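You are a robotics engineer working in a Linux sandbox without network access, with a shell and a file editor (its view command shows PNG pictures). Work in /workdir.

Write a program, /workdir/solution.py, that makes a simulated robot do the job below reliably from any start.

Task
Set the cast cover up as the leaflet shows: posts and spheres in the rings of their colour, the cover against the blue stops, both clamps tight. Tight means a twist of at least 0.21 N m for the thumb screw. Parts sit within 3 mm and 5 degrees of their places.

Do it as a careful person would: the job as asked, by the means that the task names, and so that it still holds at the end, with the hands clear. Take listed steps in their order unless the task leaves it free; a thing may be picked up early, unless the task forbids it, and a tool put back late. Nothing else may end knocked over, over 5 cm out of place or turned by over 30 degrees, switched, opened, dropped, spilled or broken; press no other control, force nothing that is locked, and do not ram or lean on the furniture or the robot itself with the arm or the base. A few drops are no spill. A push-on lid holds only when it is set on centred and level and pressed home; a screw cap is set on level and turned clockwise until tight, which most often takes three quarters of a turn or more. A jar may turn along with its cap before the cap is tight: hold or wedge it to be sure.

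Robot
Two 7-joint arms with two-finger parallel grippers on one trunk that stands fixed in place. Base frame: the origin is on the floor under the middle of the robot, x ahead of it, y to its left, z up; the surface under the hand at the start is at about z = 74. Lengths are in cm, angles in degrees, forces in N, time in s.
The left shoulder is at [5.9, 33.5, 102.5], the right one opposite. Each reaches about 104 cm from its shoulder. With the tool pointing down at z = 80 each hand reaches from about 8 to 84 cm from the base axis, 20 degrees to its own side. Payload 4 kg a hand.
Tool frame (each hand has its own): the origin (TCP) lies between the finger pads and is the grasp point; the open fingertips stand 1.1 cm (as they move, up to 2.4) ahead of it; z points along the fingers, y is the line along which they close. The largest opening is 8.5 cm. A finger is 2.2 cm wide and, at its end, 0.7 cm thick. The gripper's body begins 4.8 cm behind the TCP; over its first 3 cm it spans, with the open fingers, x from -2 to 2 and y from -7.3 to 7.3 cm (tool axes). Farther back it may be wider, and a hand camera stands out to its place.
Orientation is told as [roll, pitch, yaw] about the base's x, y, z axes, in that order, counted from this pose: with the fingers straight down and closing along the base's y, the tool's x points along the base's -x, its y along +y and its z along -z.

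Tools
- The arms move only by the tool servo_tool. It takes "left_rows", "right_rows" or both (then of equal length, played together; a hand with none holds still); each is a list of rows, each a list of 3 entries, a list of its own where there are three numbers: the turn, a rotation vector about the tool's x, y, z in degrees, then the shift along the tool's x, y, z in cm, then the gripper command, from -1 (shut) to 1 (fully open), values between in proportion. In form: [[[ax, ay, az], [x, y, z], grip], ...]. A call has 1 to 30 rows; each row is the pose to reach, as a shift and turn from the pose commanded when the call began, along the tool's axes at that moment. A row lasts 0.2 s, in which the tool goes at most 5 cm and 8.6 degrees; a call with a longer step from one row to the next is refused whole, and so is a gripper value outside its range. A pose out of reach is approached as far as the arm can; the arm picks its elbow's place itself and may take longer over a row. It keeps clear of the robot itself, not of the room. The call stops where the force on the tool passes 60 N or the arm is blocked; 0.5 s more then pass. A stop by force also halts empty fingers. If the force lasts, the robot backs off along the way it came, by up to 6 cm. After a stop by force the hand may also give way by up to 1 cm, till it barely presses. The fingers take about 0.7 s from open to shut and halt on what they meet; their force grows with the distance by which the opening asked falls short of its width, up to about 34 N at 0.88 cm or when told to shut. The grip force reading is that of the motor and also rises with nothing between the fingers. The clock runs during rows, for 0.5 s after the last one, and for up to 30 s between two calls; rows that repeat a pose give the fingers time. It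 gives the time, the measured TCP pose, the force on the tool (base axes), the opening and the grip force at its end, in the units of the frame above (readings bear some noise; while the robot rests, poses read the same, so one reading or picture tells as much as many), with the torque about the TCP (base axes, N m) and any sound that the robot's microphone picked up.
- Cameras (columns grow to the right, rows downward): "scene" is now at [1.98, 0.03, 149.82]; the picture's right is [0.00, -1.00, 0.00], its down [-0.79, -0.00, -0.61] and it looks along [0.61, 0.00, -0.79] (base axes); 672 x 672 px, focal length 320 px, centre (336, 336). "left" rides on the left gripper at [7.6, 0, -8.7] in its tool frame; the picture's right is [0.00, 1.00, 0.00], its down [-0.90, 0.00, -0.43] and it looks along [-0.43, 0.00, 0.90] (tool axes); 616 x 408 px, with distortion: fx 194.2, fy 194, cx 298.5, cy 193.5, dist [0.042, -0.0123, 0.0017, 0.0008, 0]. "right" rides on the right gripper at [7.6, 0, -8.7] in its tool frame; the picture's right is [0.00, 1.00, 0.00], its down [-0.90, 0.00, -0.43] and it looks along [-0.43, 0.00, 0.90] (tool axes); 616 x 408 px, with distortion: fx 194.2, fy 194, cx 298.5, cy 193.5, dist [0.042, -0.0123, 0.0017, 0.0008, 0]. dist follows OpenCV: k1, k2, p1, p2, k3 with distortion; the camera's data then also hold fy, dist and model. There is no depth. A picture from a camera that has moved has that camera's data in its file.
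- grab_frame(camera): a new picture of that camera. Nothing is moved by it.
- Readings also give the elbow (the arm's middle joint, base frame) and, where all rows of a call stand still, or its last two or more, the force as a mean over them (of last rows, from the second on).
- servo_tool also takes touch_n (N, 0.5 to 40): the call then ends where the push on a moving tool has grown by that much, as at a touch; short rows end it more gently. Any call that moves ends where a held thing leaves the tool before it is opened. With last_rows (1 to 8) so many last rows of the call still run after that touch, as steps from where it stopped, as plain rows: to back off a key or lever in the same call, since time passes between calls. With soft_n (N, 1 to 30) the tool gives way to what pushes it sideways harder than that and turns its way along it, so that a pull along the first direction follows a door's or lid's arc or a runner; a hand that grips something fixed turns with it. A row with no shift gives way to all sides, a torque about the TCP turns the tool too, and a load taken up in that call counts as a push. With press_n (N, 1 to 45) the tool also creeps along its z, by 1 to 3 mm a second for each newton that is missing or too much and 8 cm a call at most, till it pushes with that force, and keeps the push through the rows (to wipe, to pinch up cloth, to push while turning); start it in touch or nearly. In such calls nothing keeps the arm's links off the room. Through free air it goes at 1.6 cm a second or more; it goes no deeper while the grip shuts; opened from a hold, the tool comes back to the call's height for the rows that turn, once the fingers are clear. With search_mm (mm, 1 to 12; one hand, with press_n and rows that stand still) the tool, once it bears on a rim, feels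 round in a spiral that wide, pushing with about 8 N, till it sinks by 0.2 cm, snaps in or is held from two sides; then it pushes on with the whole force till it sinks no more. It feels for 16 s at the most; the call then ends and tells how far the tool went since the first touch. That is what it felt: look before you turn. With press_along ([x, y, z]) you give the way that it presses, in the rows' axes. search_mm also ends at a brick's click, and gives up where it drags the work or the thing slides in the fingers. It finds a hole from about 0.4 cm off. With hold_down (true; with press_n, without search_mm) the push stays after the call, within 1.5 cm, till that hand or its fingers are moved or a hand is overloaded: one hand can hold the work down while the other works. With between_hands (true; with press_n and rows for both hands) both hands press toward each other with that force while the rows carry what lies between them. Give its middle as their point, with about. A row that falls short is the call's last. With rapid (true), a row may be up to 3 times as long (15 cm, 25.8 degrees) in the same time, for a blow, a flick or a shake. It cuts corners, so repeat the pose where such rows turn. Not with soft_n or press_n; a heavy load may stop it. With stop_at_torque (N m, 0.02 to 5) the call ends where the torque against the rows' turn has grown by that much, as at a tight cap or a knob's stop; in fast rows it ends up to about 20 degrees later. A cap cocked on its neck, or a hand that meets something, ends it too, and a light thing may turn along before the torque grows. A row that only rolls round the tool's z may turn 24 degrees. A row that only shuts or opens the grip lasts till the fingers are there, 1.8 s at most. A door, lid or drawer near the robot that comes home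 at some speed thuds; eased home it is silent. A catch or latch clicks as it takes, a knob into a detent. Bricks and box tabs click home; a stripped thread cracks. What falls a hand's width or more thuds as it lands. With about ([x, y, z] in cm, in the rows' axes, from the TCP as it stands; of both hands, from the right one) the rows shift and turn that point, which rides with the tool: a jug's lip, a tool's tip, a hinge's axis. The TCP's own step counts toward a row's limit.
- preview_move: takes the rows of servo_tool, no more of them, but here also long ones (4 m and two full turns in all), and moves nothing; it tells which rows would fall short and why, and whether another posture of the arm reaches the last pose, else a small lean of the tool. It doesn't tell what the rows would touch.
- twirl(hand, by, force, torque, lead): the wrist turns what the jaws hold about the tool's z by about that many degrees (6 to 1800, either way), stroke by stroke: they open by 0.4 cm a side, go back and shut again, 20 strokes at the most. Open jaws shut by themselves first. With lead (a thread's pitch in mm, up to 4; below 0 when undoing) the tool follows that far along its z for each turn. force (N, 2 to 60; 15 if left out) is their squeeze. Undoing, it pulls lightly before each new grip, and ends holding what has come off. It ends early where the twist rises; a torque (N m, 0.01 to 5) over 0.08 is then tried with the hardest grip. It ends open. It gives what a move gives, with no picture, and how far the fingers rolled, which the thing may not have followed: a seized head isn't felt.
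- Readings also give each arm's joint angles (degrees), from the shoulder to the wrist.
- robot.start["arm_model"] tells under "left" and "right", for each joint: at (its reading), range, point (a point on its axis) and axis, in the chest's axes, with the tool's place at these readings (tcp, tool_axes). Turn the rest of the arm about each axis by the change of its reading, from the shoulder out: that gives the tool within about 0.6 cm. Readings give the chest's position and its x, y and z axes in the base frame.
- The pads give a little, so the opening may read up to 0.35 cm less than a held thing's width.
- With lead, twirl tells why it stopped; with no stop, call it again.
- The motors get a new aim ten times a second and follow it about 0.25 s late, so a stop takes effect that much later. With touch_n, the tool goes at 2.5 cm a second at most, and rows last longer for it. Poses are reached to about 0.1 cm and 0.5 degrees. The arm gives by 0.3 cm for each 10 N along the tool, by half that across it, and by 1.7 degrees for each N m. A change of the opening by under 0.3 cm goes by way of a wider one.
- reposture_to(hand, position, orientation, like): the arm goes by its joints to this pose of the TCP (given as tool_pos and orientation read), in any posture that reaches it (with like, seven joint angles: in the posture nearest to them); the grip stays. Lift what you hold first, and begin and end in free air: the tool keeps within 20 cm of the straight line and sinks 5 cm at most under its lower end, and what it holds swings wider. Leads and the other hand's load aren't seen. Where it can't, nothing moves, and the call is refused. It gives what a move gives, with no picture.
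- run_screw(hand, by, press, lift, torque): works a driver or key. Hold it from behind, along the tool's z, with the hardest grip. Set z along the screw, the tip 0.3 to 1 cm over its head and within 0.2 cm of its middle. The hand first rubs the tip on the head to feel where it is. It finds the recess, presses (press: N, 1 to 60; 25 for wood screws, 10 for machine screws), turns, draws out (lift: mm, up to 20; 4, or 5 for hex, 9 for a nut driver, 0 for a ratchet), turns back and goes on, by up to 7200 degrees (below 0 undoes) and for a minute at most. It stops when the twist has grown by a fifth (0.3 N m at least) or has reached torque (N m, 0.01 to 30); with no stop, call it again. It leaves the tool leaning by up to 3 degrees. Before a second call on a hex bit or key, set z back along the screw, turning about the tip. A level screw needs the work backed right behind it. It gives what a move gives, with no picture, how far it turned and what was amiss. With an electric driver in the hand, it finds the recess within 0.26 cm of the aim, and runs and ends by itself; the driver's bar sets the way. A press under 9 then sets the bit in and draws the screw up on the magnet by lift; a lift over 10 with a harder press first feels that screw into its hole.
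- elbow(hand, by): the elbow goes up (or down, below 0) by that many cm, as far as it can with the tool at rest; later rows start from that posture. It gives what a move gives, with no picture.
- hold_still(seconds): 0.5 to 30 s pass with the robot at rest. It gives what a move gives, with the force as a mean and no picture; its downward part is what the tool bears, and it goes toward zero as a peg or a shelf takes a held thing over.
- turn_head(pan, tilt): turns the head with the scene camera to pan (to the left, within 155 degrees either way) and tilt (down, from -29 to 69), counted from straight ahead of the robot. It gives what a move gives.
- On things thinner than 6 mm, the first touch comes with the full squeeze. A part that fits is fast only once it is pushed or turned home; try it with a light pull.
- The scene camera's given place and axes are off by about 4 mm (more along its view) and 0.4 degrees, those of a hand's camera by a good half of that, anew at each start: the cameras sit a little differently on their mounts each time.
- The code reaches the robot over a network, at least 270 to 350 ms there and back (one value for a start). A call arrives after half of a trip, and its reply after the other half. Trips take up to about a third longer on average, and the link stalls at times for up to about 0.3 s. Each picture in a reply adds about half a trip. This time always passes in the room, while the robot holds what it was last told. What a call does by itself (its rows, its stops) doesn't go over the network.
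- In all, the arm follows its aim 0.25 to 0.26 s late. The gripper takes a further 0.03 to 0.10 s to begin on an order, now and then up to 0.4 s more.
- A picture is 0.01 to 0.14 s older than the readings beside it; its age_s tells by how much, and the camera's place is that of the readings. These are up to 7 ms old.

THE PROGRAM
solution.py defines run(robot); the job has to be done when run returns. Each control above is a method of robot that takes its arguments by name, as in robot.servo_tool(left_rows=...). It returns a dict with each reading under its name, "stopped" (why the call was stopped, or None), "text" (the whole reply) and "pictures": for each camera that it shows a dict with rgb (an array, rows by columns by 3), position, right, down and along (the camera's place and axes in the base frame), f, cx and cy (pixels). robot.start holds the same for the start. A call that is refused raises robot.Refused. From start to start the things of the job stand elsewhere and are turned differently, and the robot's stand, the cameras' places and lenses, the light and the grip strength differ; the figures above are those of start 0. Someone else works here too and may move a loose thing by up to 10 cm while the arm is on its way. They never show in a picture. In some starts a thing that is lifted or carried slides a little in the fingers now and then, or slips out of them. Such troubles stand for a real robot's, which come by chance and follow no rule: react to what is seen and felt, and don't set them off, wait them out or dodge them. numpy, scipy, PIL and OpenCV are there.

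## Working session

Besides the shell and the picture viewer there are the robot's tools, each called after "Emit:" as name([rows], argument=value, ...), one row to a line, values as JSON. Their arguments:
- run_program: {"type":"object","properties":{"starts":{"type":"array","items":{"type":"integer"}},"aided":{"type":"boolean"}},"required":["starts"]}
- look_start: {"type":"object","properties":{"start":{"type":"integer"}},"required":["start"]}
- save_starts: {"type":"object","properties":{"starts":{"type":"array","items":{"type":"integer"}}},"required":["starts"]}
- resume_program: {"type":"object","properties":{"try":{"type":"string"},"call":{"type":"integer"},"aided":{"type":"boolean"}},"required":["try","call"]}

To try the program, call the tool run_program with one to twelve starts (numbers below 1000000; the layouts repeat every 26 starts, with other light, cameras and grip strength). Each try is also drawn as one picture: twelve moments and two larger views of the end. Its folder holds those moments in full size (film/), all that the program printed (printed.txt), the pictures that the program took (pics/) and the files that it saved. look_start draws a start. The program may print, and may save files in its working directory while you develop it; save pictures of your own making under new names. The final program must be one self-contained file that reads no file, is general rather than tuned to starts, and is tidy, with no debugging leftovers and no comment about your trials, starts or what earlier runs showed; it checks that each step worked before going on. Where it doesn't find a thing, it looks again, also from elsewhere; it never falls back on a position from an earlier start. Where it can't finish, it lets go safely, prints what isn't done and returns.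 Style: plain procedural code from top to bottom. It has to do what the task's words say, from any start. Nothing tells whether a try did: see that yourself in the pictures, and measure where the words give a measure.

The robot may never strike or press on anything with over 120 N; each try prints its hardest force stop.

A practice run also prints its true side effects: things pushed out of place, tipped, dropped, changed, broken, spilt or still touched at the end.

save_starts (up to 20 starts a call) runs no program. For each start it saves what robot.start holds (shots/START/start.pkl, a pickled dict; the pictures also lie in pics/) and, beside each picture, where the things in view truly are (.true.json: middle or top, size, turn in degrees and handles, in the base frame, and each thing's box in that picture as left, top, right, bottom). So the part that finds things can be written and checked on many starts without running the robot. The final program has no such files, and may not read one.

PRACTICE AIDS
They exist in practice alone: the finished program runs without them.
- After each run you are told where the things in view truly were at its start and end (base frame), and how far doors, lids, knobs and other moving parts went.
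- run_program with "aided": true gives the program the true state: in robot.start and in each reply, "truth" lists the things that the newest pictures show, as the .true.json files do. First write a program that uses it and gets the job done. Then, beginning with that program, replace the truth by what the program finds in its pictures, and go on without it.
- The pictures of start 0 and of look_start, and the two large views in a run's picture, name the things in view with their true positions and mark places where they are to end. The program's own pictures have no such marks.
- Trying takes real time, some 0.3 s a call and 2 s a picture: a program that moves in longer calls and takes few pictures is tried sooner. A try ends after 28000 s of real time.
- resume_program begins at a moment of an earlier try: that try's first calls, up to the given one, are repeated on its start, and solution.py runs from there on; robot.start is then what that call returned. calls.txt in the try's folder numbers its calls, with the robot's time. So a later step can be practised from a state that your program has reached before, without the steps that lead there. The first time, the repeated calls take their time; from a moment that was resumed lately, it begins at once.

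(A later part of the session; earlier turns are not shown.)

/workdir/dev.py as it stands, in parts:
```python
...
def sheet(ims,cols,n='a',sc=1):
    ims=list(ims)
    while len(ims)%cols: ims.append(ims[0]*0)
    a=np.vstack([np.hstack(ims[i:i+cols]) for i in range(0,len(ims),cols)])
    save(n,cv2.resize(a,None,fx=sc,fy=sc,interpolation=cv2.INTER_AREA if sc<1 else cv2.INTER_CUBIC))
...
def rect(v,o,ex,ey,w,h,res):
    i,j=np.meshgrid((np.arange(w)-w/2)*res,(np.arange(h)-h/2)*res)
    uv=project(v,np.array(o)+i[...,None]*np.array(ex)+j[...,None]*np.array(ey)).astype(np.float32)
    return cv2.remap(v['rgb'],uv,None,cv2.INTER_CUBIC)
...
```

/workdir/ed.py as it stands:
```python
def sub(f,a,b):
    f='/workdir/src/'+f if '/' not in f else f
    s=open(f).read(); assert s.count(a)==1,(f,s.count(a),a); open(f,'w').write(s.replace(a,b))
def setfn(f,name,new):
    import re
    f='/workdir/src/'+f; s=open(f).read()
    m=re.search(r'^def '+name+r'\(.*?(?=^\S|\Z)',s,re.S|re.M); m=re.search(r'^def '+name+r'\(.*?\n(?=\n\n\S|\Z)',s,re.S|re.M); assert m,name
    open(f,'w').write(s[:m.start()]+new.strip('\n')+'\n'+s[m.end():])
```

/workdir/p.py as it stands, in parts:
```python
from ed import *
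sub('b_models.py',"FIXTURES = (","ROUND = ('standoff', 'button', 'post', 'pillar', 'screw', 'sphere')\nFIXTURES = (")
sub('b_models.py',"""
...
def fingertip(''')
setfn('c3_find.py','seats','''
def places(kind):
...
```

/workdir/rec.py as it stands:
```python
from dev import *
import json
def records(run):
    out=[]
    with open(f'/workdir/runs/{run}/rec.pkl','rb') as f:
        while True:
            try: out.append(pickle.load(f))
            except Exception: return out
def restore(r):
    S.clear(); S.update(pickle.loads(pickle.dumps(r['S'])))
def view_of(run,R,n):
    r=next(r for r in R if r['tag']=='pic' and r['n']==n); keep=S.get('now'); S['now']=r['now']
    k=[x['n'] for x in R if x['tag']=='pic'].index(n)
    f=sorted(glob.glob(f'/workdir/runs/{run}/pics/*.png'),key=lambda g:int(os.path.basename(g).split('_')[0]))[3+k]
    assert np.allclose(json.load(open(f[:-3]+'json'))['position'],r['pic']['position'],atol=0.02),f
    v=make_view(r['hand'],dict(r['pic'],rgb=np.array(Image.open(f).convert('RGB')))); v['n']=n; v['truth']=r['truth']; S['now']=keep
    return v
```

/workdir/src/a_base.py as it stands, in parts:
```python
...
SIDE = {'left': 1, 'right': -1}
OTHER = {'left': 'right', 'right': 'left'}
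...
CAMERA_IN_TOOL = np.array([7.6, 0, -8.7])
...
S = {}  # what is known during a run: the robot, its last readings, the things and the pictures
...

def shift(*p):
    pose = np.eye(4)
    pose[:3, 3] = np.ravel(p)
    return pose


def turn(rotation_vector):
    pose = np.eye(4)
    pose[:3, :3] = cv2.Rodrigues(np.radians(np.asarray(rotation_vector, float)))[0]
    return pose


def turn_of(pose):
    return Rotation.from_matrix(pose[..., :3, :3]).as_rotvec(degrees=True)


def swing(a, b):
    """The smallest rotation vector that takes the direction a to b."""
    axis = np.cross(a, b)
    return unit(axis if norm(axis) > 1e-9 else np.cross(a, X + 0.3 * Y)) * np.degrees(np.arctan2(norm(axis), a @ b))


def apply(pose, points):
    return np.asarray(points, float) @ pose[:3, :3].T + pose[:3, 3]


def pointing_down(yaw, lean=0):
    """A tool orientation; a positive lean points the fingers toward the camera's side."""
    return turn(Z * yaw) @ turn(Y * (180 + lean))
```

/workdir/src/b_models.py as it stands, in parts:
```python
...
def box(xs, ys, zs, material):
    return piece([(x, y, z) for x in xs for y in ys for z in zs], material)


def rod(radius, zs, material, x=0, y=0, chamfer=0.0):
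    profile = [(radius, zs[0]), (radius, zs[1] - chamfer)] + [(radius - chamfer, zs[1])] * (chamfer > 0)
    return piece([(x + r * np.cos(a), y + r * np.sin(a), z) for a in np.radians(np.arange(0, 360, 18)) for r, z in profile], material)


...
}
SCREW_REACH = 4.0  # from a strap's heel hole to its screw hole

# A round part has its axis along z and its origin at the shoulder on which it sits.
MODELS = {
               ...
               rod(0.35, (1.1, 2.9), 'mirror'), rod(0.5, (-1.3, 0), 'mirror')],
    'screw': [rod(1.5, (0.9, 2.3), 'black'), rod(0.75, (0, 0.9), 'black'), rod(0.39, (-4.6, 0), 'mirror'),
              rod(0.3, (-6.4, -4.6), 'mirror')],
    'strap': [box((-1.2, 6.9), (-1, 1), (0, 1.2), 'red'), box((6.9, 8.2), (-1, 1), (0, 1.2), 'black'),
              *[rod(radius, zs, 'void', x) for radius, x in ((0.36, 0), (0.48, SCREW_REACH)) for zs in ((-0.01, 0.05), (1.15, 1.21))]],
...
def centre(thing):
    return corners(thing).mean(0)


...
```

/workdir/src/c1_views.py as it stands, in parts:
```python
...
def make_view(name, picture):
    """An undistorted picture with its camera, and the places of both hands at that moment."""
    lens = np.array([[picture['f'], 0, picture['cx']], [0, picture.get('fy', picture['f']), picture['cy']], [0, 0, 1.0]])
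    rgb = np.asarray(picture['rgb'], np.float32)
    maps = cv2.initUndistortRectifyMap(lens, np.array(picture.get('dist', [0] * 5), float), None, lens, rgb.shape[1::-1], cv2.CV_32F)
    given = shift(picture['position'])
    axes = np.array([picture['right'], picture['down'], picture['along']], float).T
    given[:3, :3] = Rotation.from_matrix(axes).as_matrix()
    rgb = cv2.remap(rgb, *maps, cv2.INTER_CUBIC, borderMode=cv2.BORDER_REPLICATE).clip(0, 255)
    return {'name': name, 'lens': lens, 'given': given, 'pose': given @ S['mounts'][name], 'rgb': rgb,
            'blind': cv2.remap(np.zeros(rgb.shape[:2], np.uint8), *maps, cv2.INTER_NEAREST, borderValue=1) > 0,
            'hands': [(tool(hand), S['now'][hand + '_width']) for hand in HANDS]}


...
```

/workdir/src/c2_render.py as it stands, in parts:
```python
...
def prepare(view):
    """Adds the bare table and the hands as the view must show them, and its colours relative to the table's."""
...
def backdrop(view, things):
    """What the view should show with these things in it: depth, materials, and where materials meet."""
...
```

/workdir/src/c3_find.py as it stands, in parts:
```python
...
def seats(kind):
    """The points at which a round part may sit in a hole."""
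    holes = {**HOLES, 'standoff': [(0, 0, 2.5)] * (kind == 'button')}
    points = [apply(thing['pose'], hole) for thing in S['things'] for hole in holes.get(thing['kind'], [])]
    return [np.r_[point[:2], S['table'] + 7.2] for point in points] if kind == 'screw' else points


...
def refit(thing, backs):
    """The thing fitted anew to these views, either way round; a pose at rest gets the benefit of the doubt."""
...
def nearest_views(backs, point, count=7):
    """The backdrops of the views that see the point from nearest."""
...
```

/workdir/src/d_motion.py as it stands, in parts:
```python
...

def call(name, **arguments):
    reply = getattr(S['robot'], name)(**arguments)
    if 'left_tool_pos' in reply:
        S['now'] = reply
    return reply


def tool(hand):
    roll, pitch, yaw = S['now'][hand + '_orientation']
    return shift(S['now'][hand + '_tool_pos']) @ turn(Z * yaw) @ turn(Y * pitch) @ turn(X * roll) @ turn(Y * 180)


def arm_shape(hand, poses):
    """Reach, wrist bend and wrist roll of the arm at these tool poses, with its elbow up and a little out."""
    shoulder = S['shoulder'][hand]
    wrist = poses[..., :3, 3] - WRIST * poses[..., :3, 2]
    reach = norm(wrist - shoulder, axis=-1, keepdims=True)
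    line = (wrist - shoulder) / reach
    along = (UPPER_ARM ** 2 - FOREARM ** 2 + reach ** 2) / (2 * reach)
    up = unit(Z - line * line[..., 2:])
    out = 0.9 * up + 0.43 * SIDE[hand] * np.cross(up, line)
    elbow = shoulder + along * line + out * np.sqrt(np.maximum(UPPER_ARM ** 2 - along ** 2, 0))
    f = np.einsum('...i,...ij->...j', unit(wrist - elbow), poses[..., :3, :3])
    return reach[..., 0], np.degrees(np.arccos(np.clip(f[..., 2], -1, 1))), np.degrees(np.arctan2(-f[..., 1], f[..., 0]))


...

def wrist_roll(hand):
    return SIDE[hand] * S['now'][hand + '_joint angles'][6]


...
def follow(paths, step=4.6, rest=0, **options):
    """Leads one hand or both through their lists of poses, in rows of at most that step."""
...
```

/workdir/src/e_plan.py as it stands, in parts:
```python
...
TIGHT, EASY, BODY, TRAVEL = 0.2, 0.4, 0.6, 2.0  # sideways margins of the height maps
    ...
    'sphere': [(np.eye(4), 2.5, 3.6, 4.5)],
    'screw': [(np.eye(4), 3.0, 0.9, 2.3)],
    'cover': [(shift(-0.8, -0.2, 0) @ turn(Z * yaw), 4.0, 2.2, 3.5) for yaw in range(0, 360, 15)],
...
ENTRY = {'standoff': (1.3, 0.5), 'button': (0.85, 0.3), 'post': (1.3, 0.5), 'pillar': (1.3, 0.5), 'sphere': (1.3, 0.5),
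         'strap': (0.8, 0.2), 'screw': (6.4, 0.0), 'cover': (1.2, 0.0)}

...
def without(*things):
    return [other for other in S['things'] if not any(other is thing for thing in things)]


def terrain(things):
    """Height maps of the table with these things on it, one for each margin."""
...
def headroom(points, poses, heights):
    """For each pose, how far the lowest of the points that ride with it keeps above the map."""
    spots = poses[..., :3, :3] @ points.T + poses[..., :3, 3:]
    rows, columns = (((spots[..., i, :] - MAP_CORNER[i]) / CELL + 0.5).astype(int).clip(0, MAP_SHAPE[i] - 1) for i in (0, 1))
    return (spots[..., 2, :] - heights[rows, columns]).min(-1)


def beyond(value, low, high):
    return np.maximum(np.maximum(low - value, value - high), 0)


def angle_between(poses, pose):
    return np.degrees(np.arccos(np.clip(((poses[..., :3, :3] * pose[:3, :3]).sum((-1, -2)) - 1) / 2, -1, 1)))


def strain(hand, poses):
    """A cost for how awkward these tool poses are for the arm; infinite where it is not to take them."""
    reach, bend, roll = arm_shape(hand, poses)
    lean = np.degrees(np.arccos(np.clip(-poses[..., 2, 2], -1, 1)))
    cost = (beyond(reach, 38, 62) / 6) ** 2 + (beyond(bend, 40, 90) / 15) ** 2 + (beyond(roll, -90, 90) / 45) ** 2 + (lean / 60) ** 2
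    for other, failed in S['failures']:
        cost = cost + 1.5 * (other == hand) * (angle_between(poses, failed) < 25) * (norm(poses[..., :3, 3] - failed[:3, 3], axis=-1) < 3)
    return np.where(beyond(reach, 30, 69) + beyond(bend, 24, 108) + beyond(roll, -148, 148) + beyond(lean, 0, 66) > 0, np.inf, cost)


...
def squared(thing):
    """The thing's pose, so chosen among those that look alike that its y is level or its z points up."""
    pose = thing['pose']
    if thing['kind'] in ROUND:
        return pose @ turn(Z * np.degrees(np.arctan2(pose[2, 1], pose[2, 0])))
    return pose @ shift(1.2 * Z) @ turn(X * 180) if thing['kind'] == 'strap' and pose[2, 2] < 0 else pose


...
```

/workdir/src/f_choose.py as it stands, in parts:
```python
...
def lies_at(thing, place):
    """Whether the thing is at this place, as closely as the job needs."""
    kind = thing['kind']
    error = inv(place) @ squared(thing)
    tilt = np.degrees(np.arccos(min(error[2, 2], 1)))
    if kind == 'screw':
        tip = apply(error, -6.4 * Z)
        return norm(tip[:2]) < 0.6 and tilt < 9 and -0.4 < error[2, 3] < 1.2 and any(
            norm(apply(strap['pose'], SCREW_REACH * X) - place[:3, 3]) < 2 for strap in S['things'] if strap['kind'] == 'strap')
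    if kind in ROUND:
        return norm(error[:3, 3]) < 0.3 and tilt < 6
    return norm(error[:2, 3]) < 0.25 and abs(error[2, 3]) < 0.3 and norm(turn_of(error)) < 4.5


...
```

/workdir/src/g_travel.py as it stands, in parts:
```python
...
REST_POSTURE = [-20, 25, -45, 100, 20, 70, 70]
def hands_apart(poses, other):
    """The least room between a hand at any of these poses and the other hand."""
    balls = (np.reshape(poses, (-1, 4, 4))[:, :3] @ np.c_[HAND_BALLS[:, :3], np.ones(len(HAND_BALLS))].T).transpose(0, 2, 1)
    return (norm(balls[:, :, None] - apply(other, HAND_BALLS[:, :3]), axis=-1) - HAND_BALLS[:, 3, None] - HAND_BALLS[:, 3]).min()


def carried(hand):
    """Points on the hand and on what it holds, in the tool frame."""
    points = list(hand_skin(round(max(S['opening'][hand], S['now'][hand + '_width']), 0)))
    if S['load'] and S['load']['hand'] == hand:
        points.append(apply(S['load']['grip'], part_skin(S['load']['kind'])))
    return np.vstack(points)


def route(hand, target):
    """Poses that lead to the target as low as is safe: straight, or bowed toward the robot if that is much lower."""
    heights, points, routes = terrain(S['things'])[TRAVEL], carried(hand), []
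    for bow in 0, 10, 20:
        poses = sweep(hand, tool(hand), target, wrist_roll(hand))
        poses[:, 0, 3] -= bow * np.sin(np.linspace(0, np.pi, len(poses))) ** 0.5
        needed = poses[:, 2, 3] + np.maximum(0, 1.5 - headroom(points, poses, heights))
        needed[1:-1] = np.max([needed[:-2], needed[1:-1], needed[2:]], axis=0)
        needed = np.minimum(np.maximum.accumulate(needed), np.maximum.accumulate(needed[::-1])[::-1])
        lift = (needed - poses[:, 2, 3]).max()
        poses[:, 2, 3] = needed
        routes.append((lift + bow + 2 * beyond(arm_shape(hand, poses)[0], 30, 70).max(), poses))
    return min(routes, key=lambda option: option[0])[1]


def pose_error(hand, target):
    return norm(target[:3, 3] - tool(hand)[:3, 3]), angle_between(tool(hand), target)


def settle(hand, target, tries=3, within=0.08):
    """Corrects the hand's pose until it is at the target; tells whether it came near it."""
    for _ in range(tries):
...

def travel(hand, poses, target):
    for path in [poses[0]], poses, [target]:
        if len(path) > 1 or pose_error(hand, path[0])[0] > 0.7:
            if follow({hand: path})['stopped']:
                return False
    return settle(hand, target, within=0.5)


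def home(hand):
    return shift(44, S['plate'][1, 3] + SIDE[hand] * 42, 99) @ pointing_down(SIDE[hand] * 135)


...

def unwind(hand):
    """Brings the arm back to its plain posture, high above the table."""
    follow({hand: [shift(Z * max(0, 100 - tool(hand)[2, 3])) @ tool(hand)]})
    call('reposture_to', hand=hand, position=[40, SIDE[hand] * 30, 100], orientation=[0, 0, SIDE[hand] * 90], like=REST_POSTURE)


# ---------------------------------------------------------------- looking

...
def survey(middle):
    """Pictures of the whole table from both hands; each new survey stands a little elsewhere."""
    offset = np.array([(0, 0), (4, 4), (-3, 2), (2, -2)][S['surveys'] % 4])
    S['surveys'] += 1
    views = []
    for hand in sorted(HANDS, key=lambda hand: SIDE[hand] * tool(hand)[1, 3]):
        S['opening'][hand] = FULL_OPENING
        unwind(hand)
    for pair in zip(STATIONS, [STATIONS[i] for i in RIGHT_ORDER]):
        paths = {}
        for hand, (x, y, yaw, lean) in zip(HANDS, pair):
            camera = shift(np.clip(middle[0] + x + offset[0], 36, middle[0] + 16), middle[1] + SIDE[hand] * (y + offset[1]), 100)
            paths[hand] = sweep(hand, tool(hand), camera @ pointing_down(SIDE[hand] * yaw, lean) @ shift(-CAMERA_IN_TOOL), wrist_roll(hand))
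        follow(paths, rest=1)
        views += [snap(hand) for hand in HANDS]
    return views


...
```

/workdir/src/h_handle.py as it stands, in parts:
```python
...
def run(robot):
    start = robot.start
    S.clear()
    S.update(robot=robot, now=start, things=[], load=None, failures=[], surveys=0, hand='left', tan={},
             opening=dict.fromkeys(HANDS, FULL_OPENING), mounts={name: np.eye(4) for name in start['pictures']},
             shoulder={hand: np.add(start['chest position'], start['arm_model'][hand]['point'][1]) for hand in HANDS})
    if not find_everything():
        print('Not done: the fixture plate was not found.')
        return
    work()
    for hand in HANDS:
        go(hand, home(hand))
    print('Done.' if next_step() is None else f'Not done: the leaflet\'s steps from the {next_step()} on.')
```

View /workdir/v/a.png

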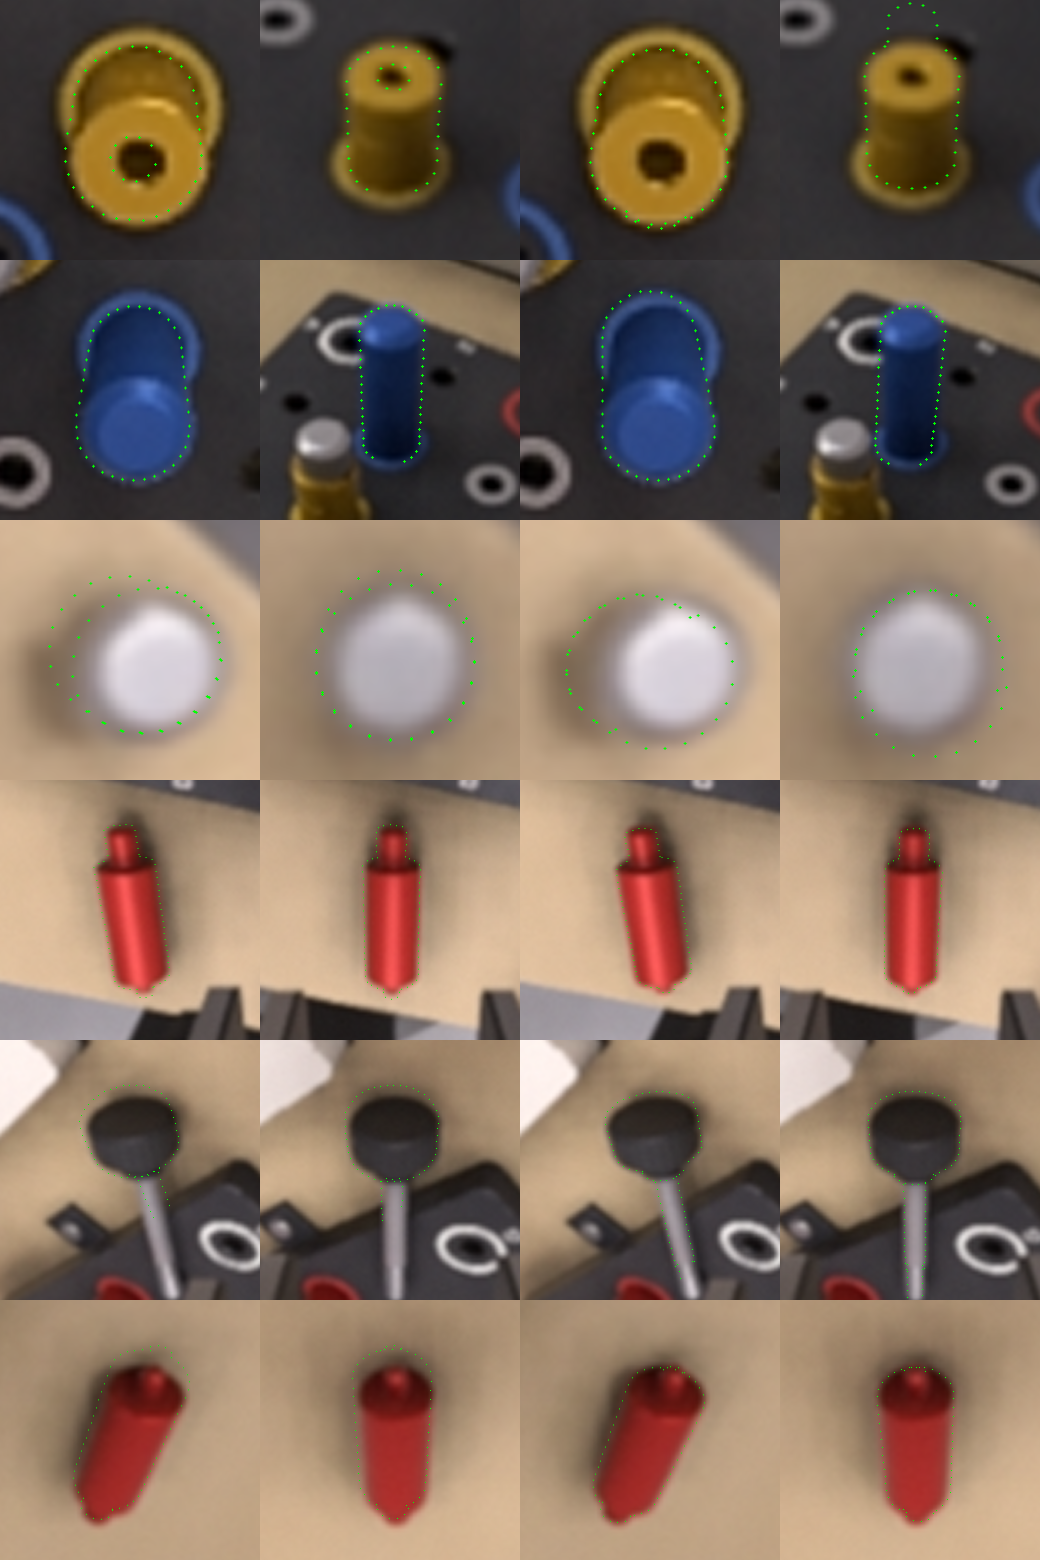

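```bash
cd /workdir; export OMP_NUM_THREADS=1; cat > r2.py <<'E'
from rec import *
ims=[]
for run,n in [('012_start16',35),('012_start16',484),('012_start3',523),('012_start16',502),('012_start16',545),('012_start3',540)]:
    R=records(run); r=next(r for r in R if r['tag']=='revise' and r['n']==n); restore(r)
    V=[prepare(view_of(run,R,k)) for k in r['views']]; t=S['things'][r['ids'][0]]
    backs=nearest_views([backdrop(v,without(t)) for v in V],centre(t)); t=refit(t,backs); P=squared(t)
    for v in V:
        a=rect(v,apply(P,[3.5,0,1.2]),P[:3,0],-P[:3,1],760,240,1/60).clip(0,255).astype(np.uint8).copy()
        a=(255*(a/255.)**0.6).astype(np.uint8)
        for x in (-1.2,0,4,6.9,8.2): 
            u=int(380+(x-3.5)*60); cv2.line(a,(u,0),(u,50),(0,255,0),1); cv2.line(a,(u,190),(u,240),(0,255,0),1)
        ims.append(a)
sheet(ims,2)
E
python r2.py
```

```text
(no output)
```

View /workdir/v/a.png

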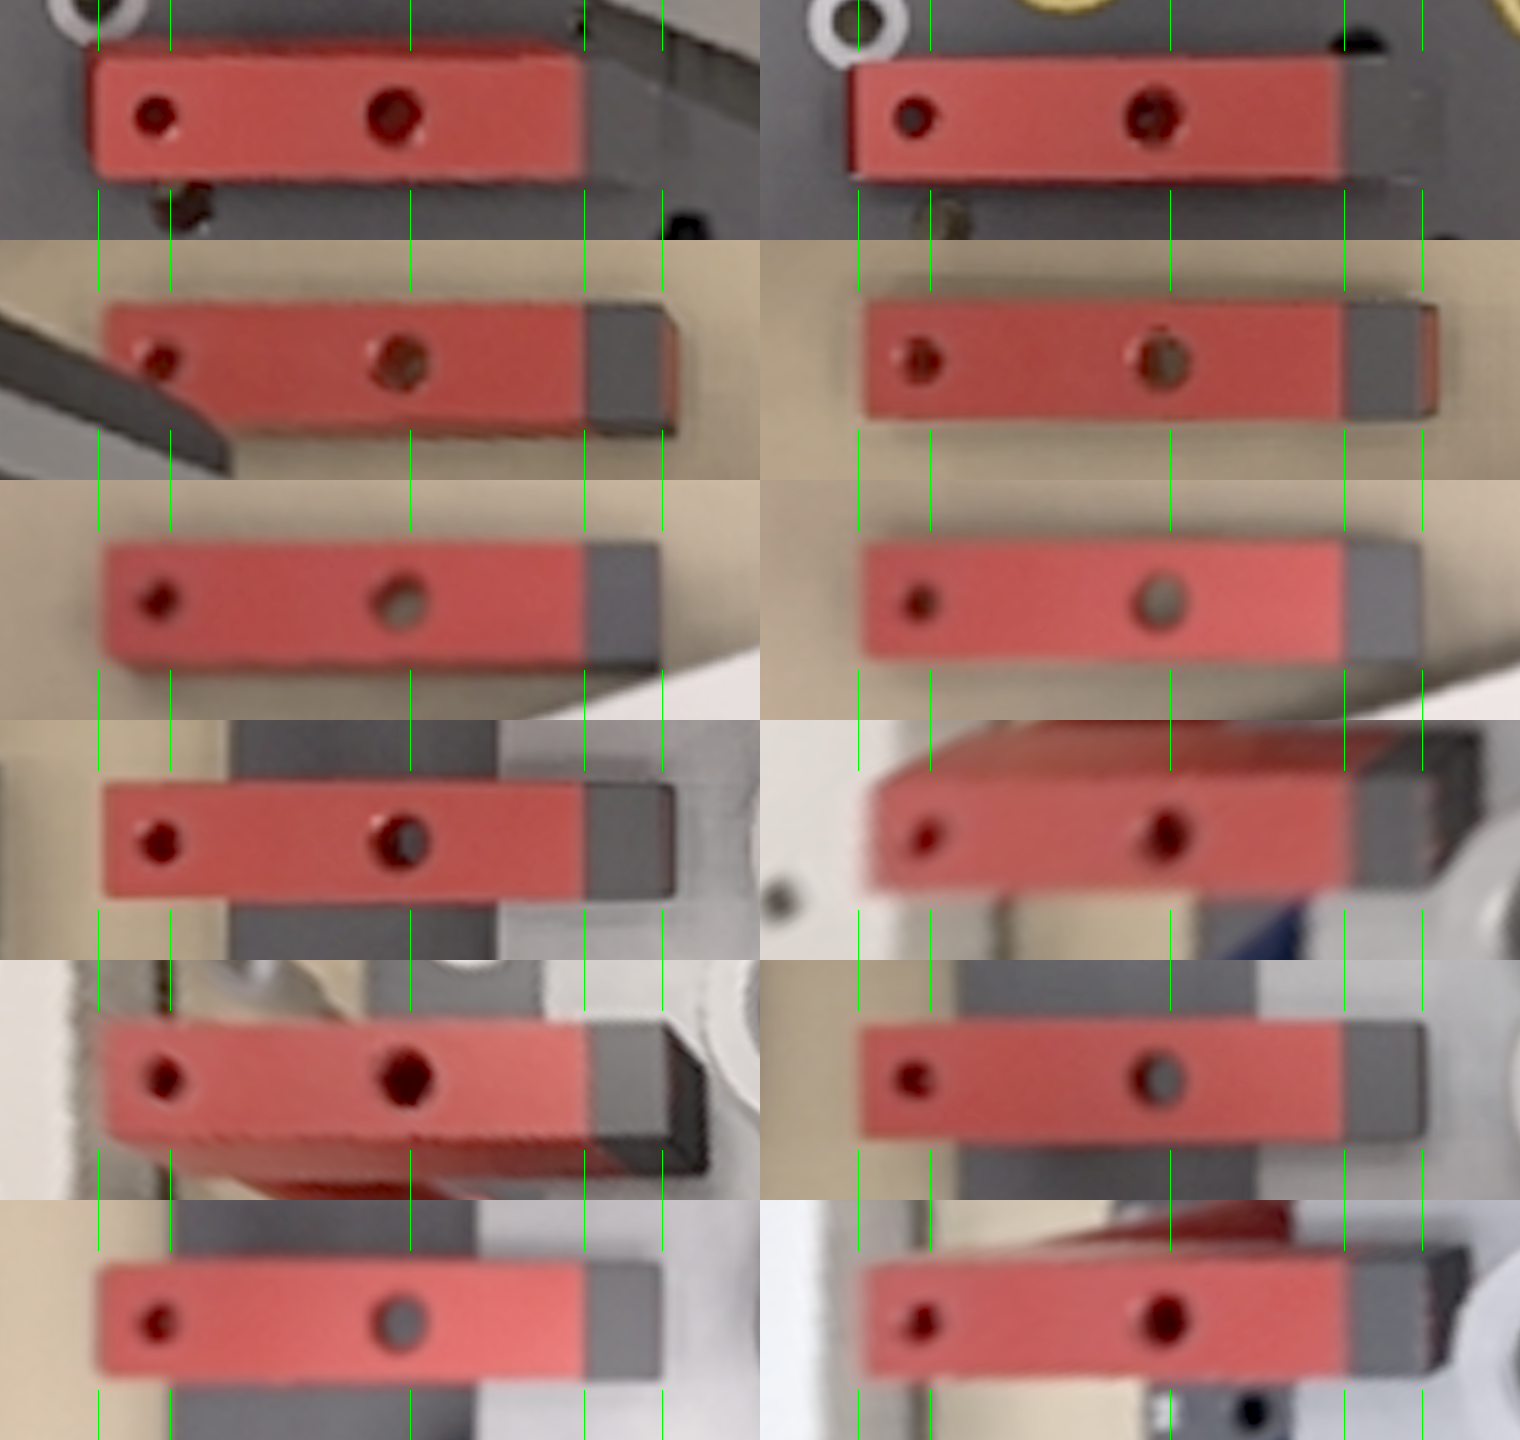

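```bash
cd /workdir; grep -h 'would meet' runs/012*/log.txt | cut -c1-140; cp -r src old/src_012; python - <<'E'
from ed import *
# models
sub('b_models.py',"box((-1.2, 6.9), (-1, 1), (0, 1.2), 'red'), box((6.9, 8.2)","box((-1, 7.1), (-1, 1), (0, 1.2), 'red'), box((7.1, 8.4)")
sub('b_models.py',"""[rod(1.5, (0.9, 2.3), 'black'), rod(0.75, (0, 0.9), 'black'), rod(0.39, (-4.6, 0), 'mirror'),
              rod(0.3, (-6.4, -4.6), 'mirror')]""","""[rod(1.5, (0.75, 2.15), 'black'), rod(0.75, (0, 0.75), 'black'), rod(0.39, (-4.75, 0), 'mirror'),
              rod(0.3, (-SCREW_LENGTH, -4.75), 'mirror')]""")
sub('b_models.py',"SCREW_REACH = 4.0  # from a strap's heel hole to its screw hole\n","SCREW_REACH = 4.0  # from a strap's heel hole to its screw hole\nSCREW_LENGTH = 6.55\n")
sub('e_plan.py',"(np.eye(4), 3.0, 0.9, 2.3)","(np.eye(4), 3.0, 0.75, 2.15)")
sub('e_plan.py',"'screw': (6.4, 0.0)","'screw': (SCREW_LENGTH, 0.0)")
sub('c3_find.py',"S['table'] + 7.2]","S['table'] + 7.35]")

setfn('d_motion.py','call','''
def call(name, **arguments):
    """The robot's reply; a refused call counts as a stopped one."""
    try:
        reply = getattr(S['robot'], name)(**arguments)
    except S['robot'].Refused as refusal:
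        return {'stopped': 'refused', 'text': str(refusal)}
    if 'left_tool_pos' in reply:
        S['now'] = reply
    return reply
''')
setfn('d_motion.py','sweep','''
def arm(hand, angles):
    """The tool's pose and the joints' places and axes at these joint angles."""
    model, pose = S['arms'][hand], shift(S['chest'])
    points, axes = [], []
    for point, axis, change in zip(np.array(model['point']), np.array(model['axis']), angles - model['at']):
        points.append(apply(pose, point))
        axes.append(pose[:3, :3] @ axis)
        pose = pose @ shift(point) @ turn(axis * change) @ shift(-point)
    return pose @ pose_from(model['tcp'], model['tool_axes']), np.array(points), np.array(axes)


def within_joints(hand, poses):
    """Whether the arm, turning its joints as little as it can, follows these poses within their ranges and with its elbow up."""
    angles, (low, high) = np.array(S['now'][hand + '_joint angles']), np.transpose(S['arms'][hand]['range'])
    pose, points, axes = arm(hand, angles)
    for target in poses:
        slopes = np.c_[np.cross(axes, pose[:3, 3] - points) / 100, axes]
        error = np.r_[(target - pose)[:3, 3] / 100, np.radians(turn_of(target @ inv(pose)))]
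        step = np.degrees(slopes @ np.linalg.solve(slopes.T @ slopes + 1e-5 * np.eye(6), error))
        angles = angles + step
        pose, points, axes = arm(hand, angles)
        if beyond(angles, low - 1, high + 1).any() or points[3, 2] < 100 or abs(step).max() > 40:
            return False
    return angles[5] > 5 and not beyond(angles, low + 4, high - 4).any()
''')
setfn('d_motion.py','wrist_roll','''
def sweep(start, end, extra_roll=0, turning=(0, 1)):
    """Poses on the line from start to end; the tool turns over the given stretch of it."""
    lean = swing(start[:3, 2], end[:3, 2])
    roll = turn_of(inv(turn(lean) @ start) @ end)[2]
    roll -= extra_roll * np.sign(roll)
    path = np.array([turn(lean * s) @ start @ turn(Z * roll * s) for s in np.interp(np.linspace(0, 1, 41), turning, (0, 1))])
    path[:, :3, 3] = np.linspace(start[:3, 3], end[:3, 3], 41)
    return path
''')
sub('a_base.py','''def turn_of(pose):''','''def pose_from(position, axes):
    pose = shift(position)
    pose[:3, :3] = Rotation.from_matrix(np.transpose(axes)).as_matrix()
    return pose


def turn_of(pose):''')
sub('c1_views.py',"""    given = shift(picture['position'])
    axes = np.array([picture['right'], picture['down'], picture['along']], float).T
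    given[:3, :3] = Rotation.from_matrix(axes).as_matrix()
""","""    given = pose_from(picture['position'], [picture['right'], picture['down'], picture['along']])
""")
sub('e_plan.py','''def beyond(value, low, high):
    return np.maximum(np.maximum(low - value, value - high), 0)


def angle_between(poses, pose):
    return np.degrees(np.arccos(np.clip(((poses[..., :3, :3] * pose[:3, :3]).sum((-1, -2)) - 1) / 2, -1, 1)))


''','')
sub('a_base.py','''def shift(*p):''','''def beyond(value, low, high):
    return np.maximum(np.maximum(low - value, value - high), 0)


def angle_of(cosine):
    return np.degrees(np.arccos(np.clip(cosine, -1, 1)))


def shift(*p):''')
sub('a_base.py','''def swing(a, b):''','''def angle_between(poses, pose):
    return angle_of(((poses[..., :3, :3] * pose[:3, :3]).sum((-1, -2)) - 1) / 2)


def swing(a, b):''')
sub('d_motion.py',"np.degrees(np.arccos(np.clip(f[..., 2], -1, 1)))","angle_of(f[..., 2])")
sub('e_plan.py',"np.degrees(np.arccos(np.clip(-poses[..., 2, 2], -1, 1)))","angle_of(-poses[..., 2, 2])")
sub('f_choose.py',"np.degrees(np.arccos(min(error[2, 2], 1)))","angle_of(error[2, 2])")
sub('f_choose.py',"apply(error, -6.4 * Z)","apply(error, -SCREW_LENGTH * Z)")
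sub('f_choose.py',"-0.4 < error[2, 3] < 1.2","-0.4 < error[2, 3] < 1.35")
s=open('src/c2_render.py').read().replace('beyond','under'); open('src/c2_render.py','w').write(s)

setfn('g_travel.py','route','''
def route(hand, target):
    """The cheapest way to the target over everything on the table, and whether the joints allow it."""
    heights, points, start, routes = terrain(S['things'])[TRAVEL], carried(hand), tool(hand), []
    if norm((target - start)[:2, 3]) > 10:
        heights = np.maximum(heights, S['table'] + 6)
    for extra_roll, bow, turning in product((0, 360), (0, 10, 20), ((0, 1), (0, 0.5), (0.5, 1))):
        poses = sweep(start, target, extra_roll, turning)
        poses[:, 0, 3] -= bow * np.sin(np.linspace(0, np.pi, len(poses))) ** 0.5
        needed = poses[:, 2, 3] + np.maximum(0, 1.5 - headroom(points, poses, heights))
        needed[1:-1] = np.max([needed[:-2], needed[1:-1], needed[2:]], axis=0)
        needed = np.minimum(np.maximum.accumulate(needed), np.maximum.accumulate(needed[::-1])[::-1])
        cost = (needed - poses[:, 2, 3]).max() + bow + 0.02 * extra_roll + 4 * (turning != (0, 1))
        poses[:, 2, 3] = needed
        routes.append((cost + 25 * (hands_apart(poses, tool(OTHER[hand])) < 3), poses))
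    routes.sort(key=lambda option: option[0])
    for _, poses in routes:
        if within_joints(hand, [*sweep(start, poses[0])[::10], *poses, *sweep(poses[-1], target)[::10]]):
            return poses, True
    return min((poses for _, poses in routes), key=lambda poses: abs(np.unwrap(arm_shape(hand, poses)[2], period=360)).max() // 30), False
''')
setfn('g_travel.py','travel','''
def travel(hand, poses, target):
    """Up to the poses, along them and down to the target; tells whether the hand got there."""
    for path in [poses[0]], poses, [target]:
        if len(path) > 1 or pose_error(hand, path[0])[0] > 0.7:
            if follow({hand: path})['stopped'] or pose_error(hand, path[-1])[0] > 2 or pose_error(hand, path[-1])[1] > 10:
                return False
    return settle(hand, target, within=0.5)
''')
setfn('g_travel.py','go','''
def go(hand, target, first=True):
    """Takes the hand to the target; tells whether it got there. With first, the other hand makes way for it."""
    other = OTHER[hand]
    for again in False, True:
        poses, allowed = route(hand, target)
        if again or not allowed:
            unwind(hand)
            poses, _ = route(hand, target)
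        if hands_apart([*poses, target], tool(other)) < 3 or (again and first):
            if not first:
                return False
            go(other, home(other), first=False)
        if travel(hand, poses, target):
            return True
    S['failures'].append((hand, target))
    return False
''')
setfn('g_travel.py','unwind','''
def unwind(hand):
    """Brings the arm back to its plain posture, high above the table."""
    raised = shift(Z * max(0, 97 - apply(tool(hand), carried(hand))[:, 2].min())) @ tool(hand)
    follow({hand: [raised, shift(X * min(0, S['plate'][0, 3] + 2 - raised[0, 3])) @ raised] if S['plate'] is not None else [raised]})
    call('reposture_to', hand=hand, position=[40, SIDE[hand] * 30, 102], orientation=[0, 0, SIDE[hand] * 90], like=REST_POSTURE)
''')
sub('g_travel.py',"paths[hand] = sweep(hand, tool(hand), camera @ pointing_down(SIDE[hand] * yaw, lean) @ shift(-CAMERA_IN_TOOL), wrist_roll(hand))",
 "paths[hand] = sweep(tool(hand), camera @ pointing_down(SIDE[hand] * yaw, lean) @ shift(-CAMERA_IN_TOOL))")
sub('h_handle.py',"""    S.update(robot=robot, now=start, things=[], load=None,""","""    S.update(robot=robot, now=start, arms=start['arm_model'], chest=start['chest position'], plate=None, things=[], load=None,""")
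E
grep -n 'sweep\|wrist_roll' src/*.py t11.py; cat t11.py; cat t2.py
```

```text
701 1368.5     . servo r 20  [ 1.63 -5.77 15.58] w3.00 F [ 0  1 -1] Tz0.00 J [  97   42   61  128 -166   15 -153]  right hand out of reach, 
702 1369.5     . servo r 15  [ 1.63 -5.79 15.59] w3.00 F [ 0  0 -1] Tz0.00 J [  97   42   61  128 -166   15 -153]  right hand out of reach, 
703 1370.6     . servo r 15  [ 1.63 -5.79 15.58] w3.00 F [ 1  0 -1] Tz-0.01 J [  97   42   61  128 -166   15 -153]  right hand out of reach,
704 1371.6     . servo r 15  [ 1.62 -5.79 15.58] w3.00 F [1 0 0] Tz0.01 J [  97   42   61  128 -166   15 -153]  right hand out of reach, app
705 1373.1     . servo r 6  [ 2.7  -1.25 15.08] w3.00 F [ 0  1 -1] Tz-0.03 J [  96   45   57  120 -172    9 -151]  right hand out of reach, 
706 1374.1     . servo r 5  [ 2.7  -1.27 15.11] w3.00 F [0 0 0] Tz0.02 J [  96   45   57  120 -172    9 -151]  right hand out of reach, appr
707 1375.1     . servo r 6  [ 2.71 -1.28 15.1 ] w3.00 F [ 0  0 -1] Tz0.02 J [  96   45   57  120 -172    9 -151]  right hand out of reach, a
708 1376.2     . servo r 6  [ 2.71 -1.28 15.1 ] w3.00 F [-1  0  0] Tz0.00 J [  96   45   57  120 -172    9 -151]  right hand out of reach, a
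709 1377.2     . servo r 6  [ 2.71 -1.28 15.1 ] w3.00 F [0 0 0] Tz0.00 J [  96   45   57  120 -172    9 -151]  right hand out of reach, appr
src/d_motion.py:61:def sweep(start, end, extra_roll=0, turning=(0, 1)):
src/g_travel.py:29:        poses = sweep(start, target, extra_roll, turning)
src/g_travel.py:39:        if within_joints(hand, [*sweep(start, poses[0])[::10], *poses, *sweep(poses[-1], target)[::10]]):
src/g_travel.py:120:            paths[hand] = sweep(tool(hand), camera @ pointing_down(SIDE[hand] * yaw, lean) @ shift(-CAMERA_IN_TOOL))
from dev import *
def lean(p): return np.degrees(np.arccos(-p[2,2]))*np.sign(p[2,0]+1e-9)
for s in eval(sys.argv[1]):
    V,F,T=load(s); S['things']=pickle.load(open(f'v/things{s}.pkl','rb')); S['failures']=[]; S['hand']='left'; S['edges']=np.array([[-20,-64.5],[40,64.5]]); print('==',s,S['plate'][:2,3])
    for t in S['things'][1:]:
        low=corners(t)[:,2].min()
        if low<S['table']-0.05: t['pose']=shift(0,0,S['table']-low)@t['pose']
    n=0
    for kind in PLACES:
        while open_places(kind) and any(t['kind']==kind for t in loose_parts()) and n<40:
            t0=time.time(); p=next_plan(kind); n+=1
            if p['cost']<np.inf:
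                t,g=p['thing'],p['goal']; park=not any(np.allclose(g['pose'],q) for q in places(t['kind']))
                if p['cost']>float(sys.argv[2]) or park: print('  %-9s t%3.0f %-5s cost %.1f lean %3.0f %3.0f gap %.2f'%(t['kind'],tilt(t),p['hand'],p['cost'],lean(p['pick']),lean(p['put']),(p['opening']-p['width'])/2),np.round(arm_shape(p['hand'],p['pick'])),np.round(arm_shape(p['hand'],p['put'])),(centre(t)-S['plate'][:3,3])[:2].round(),'%.1f s'%(time.time()-t0),*(('PARK',g['hole'],(g['pose'][:2,3]-S['plate'][:2,3]).round()) if park else ()))
                t['pose']=g.get('rest',g['pose']); S['hand']=p['hand']
            else:
                t=[t for t in loose_parts() if t['kind']==kind][0]; print('  %-9s t%3.0f NONE'%(kind,tilt(t)),(centre(t)-S['plate'][:3,3])[:2].round(),'%.1f s'%(time.time()-t0)); t['pose']=open_places(kind)[0]
    print('  moves',n,flush=True)
from dev import *
for s in eval(sys.argv[1]):
    V,F,T=full(s); t=time.time(); find_missing(V); print(s,S['edges'].ravel(),'%.0f s'%(time.time()-t)); report(T,len(sys.argv)>2)
    pickle.dump(S['things'],open(f'v/things{s}.pkl','wb'))
```

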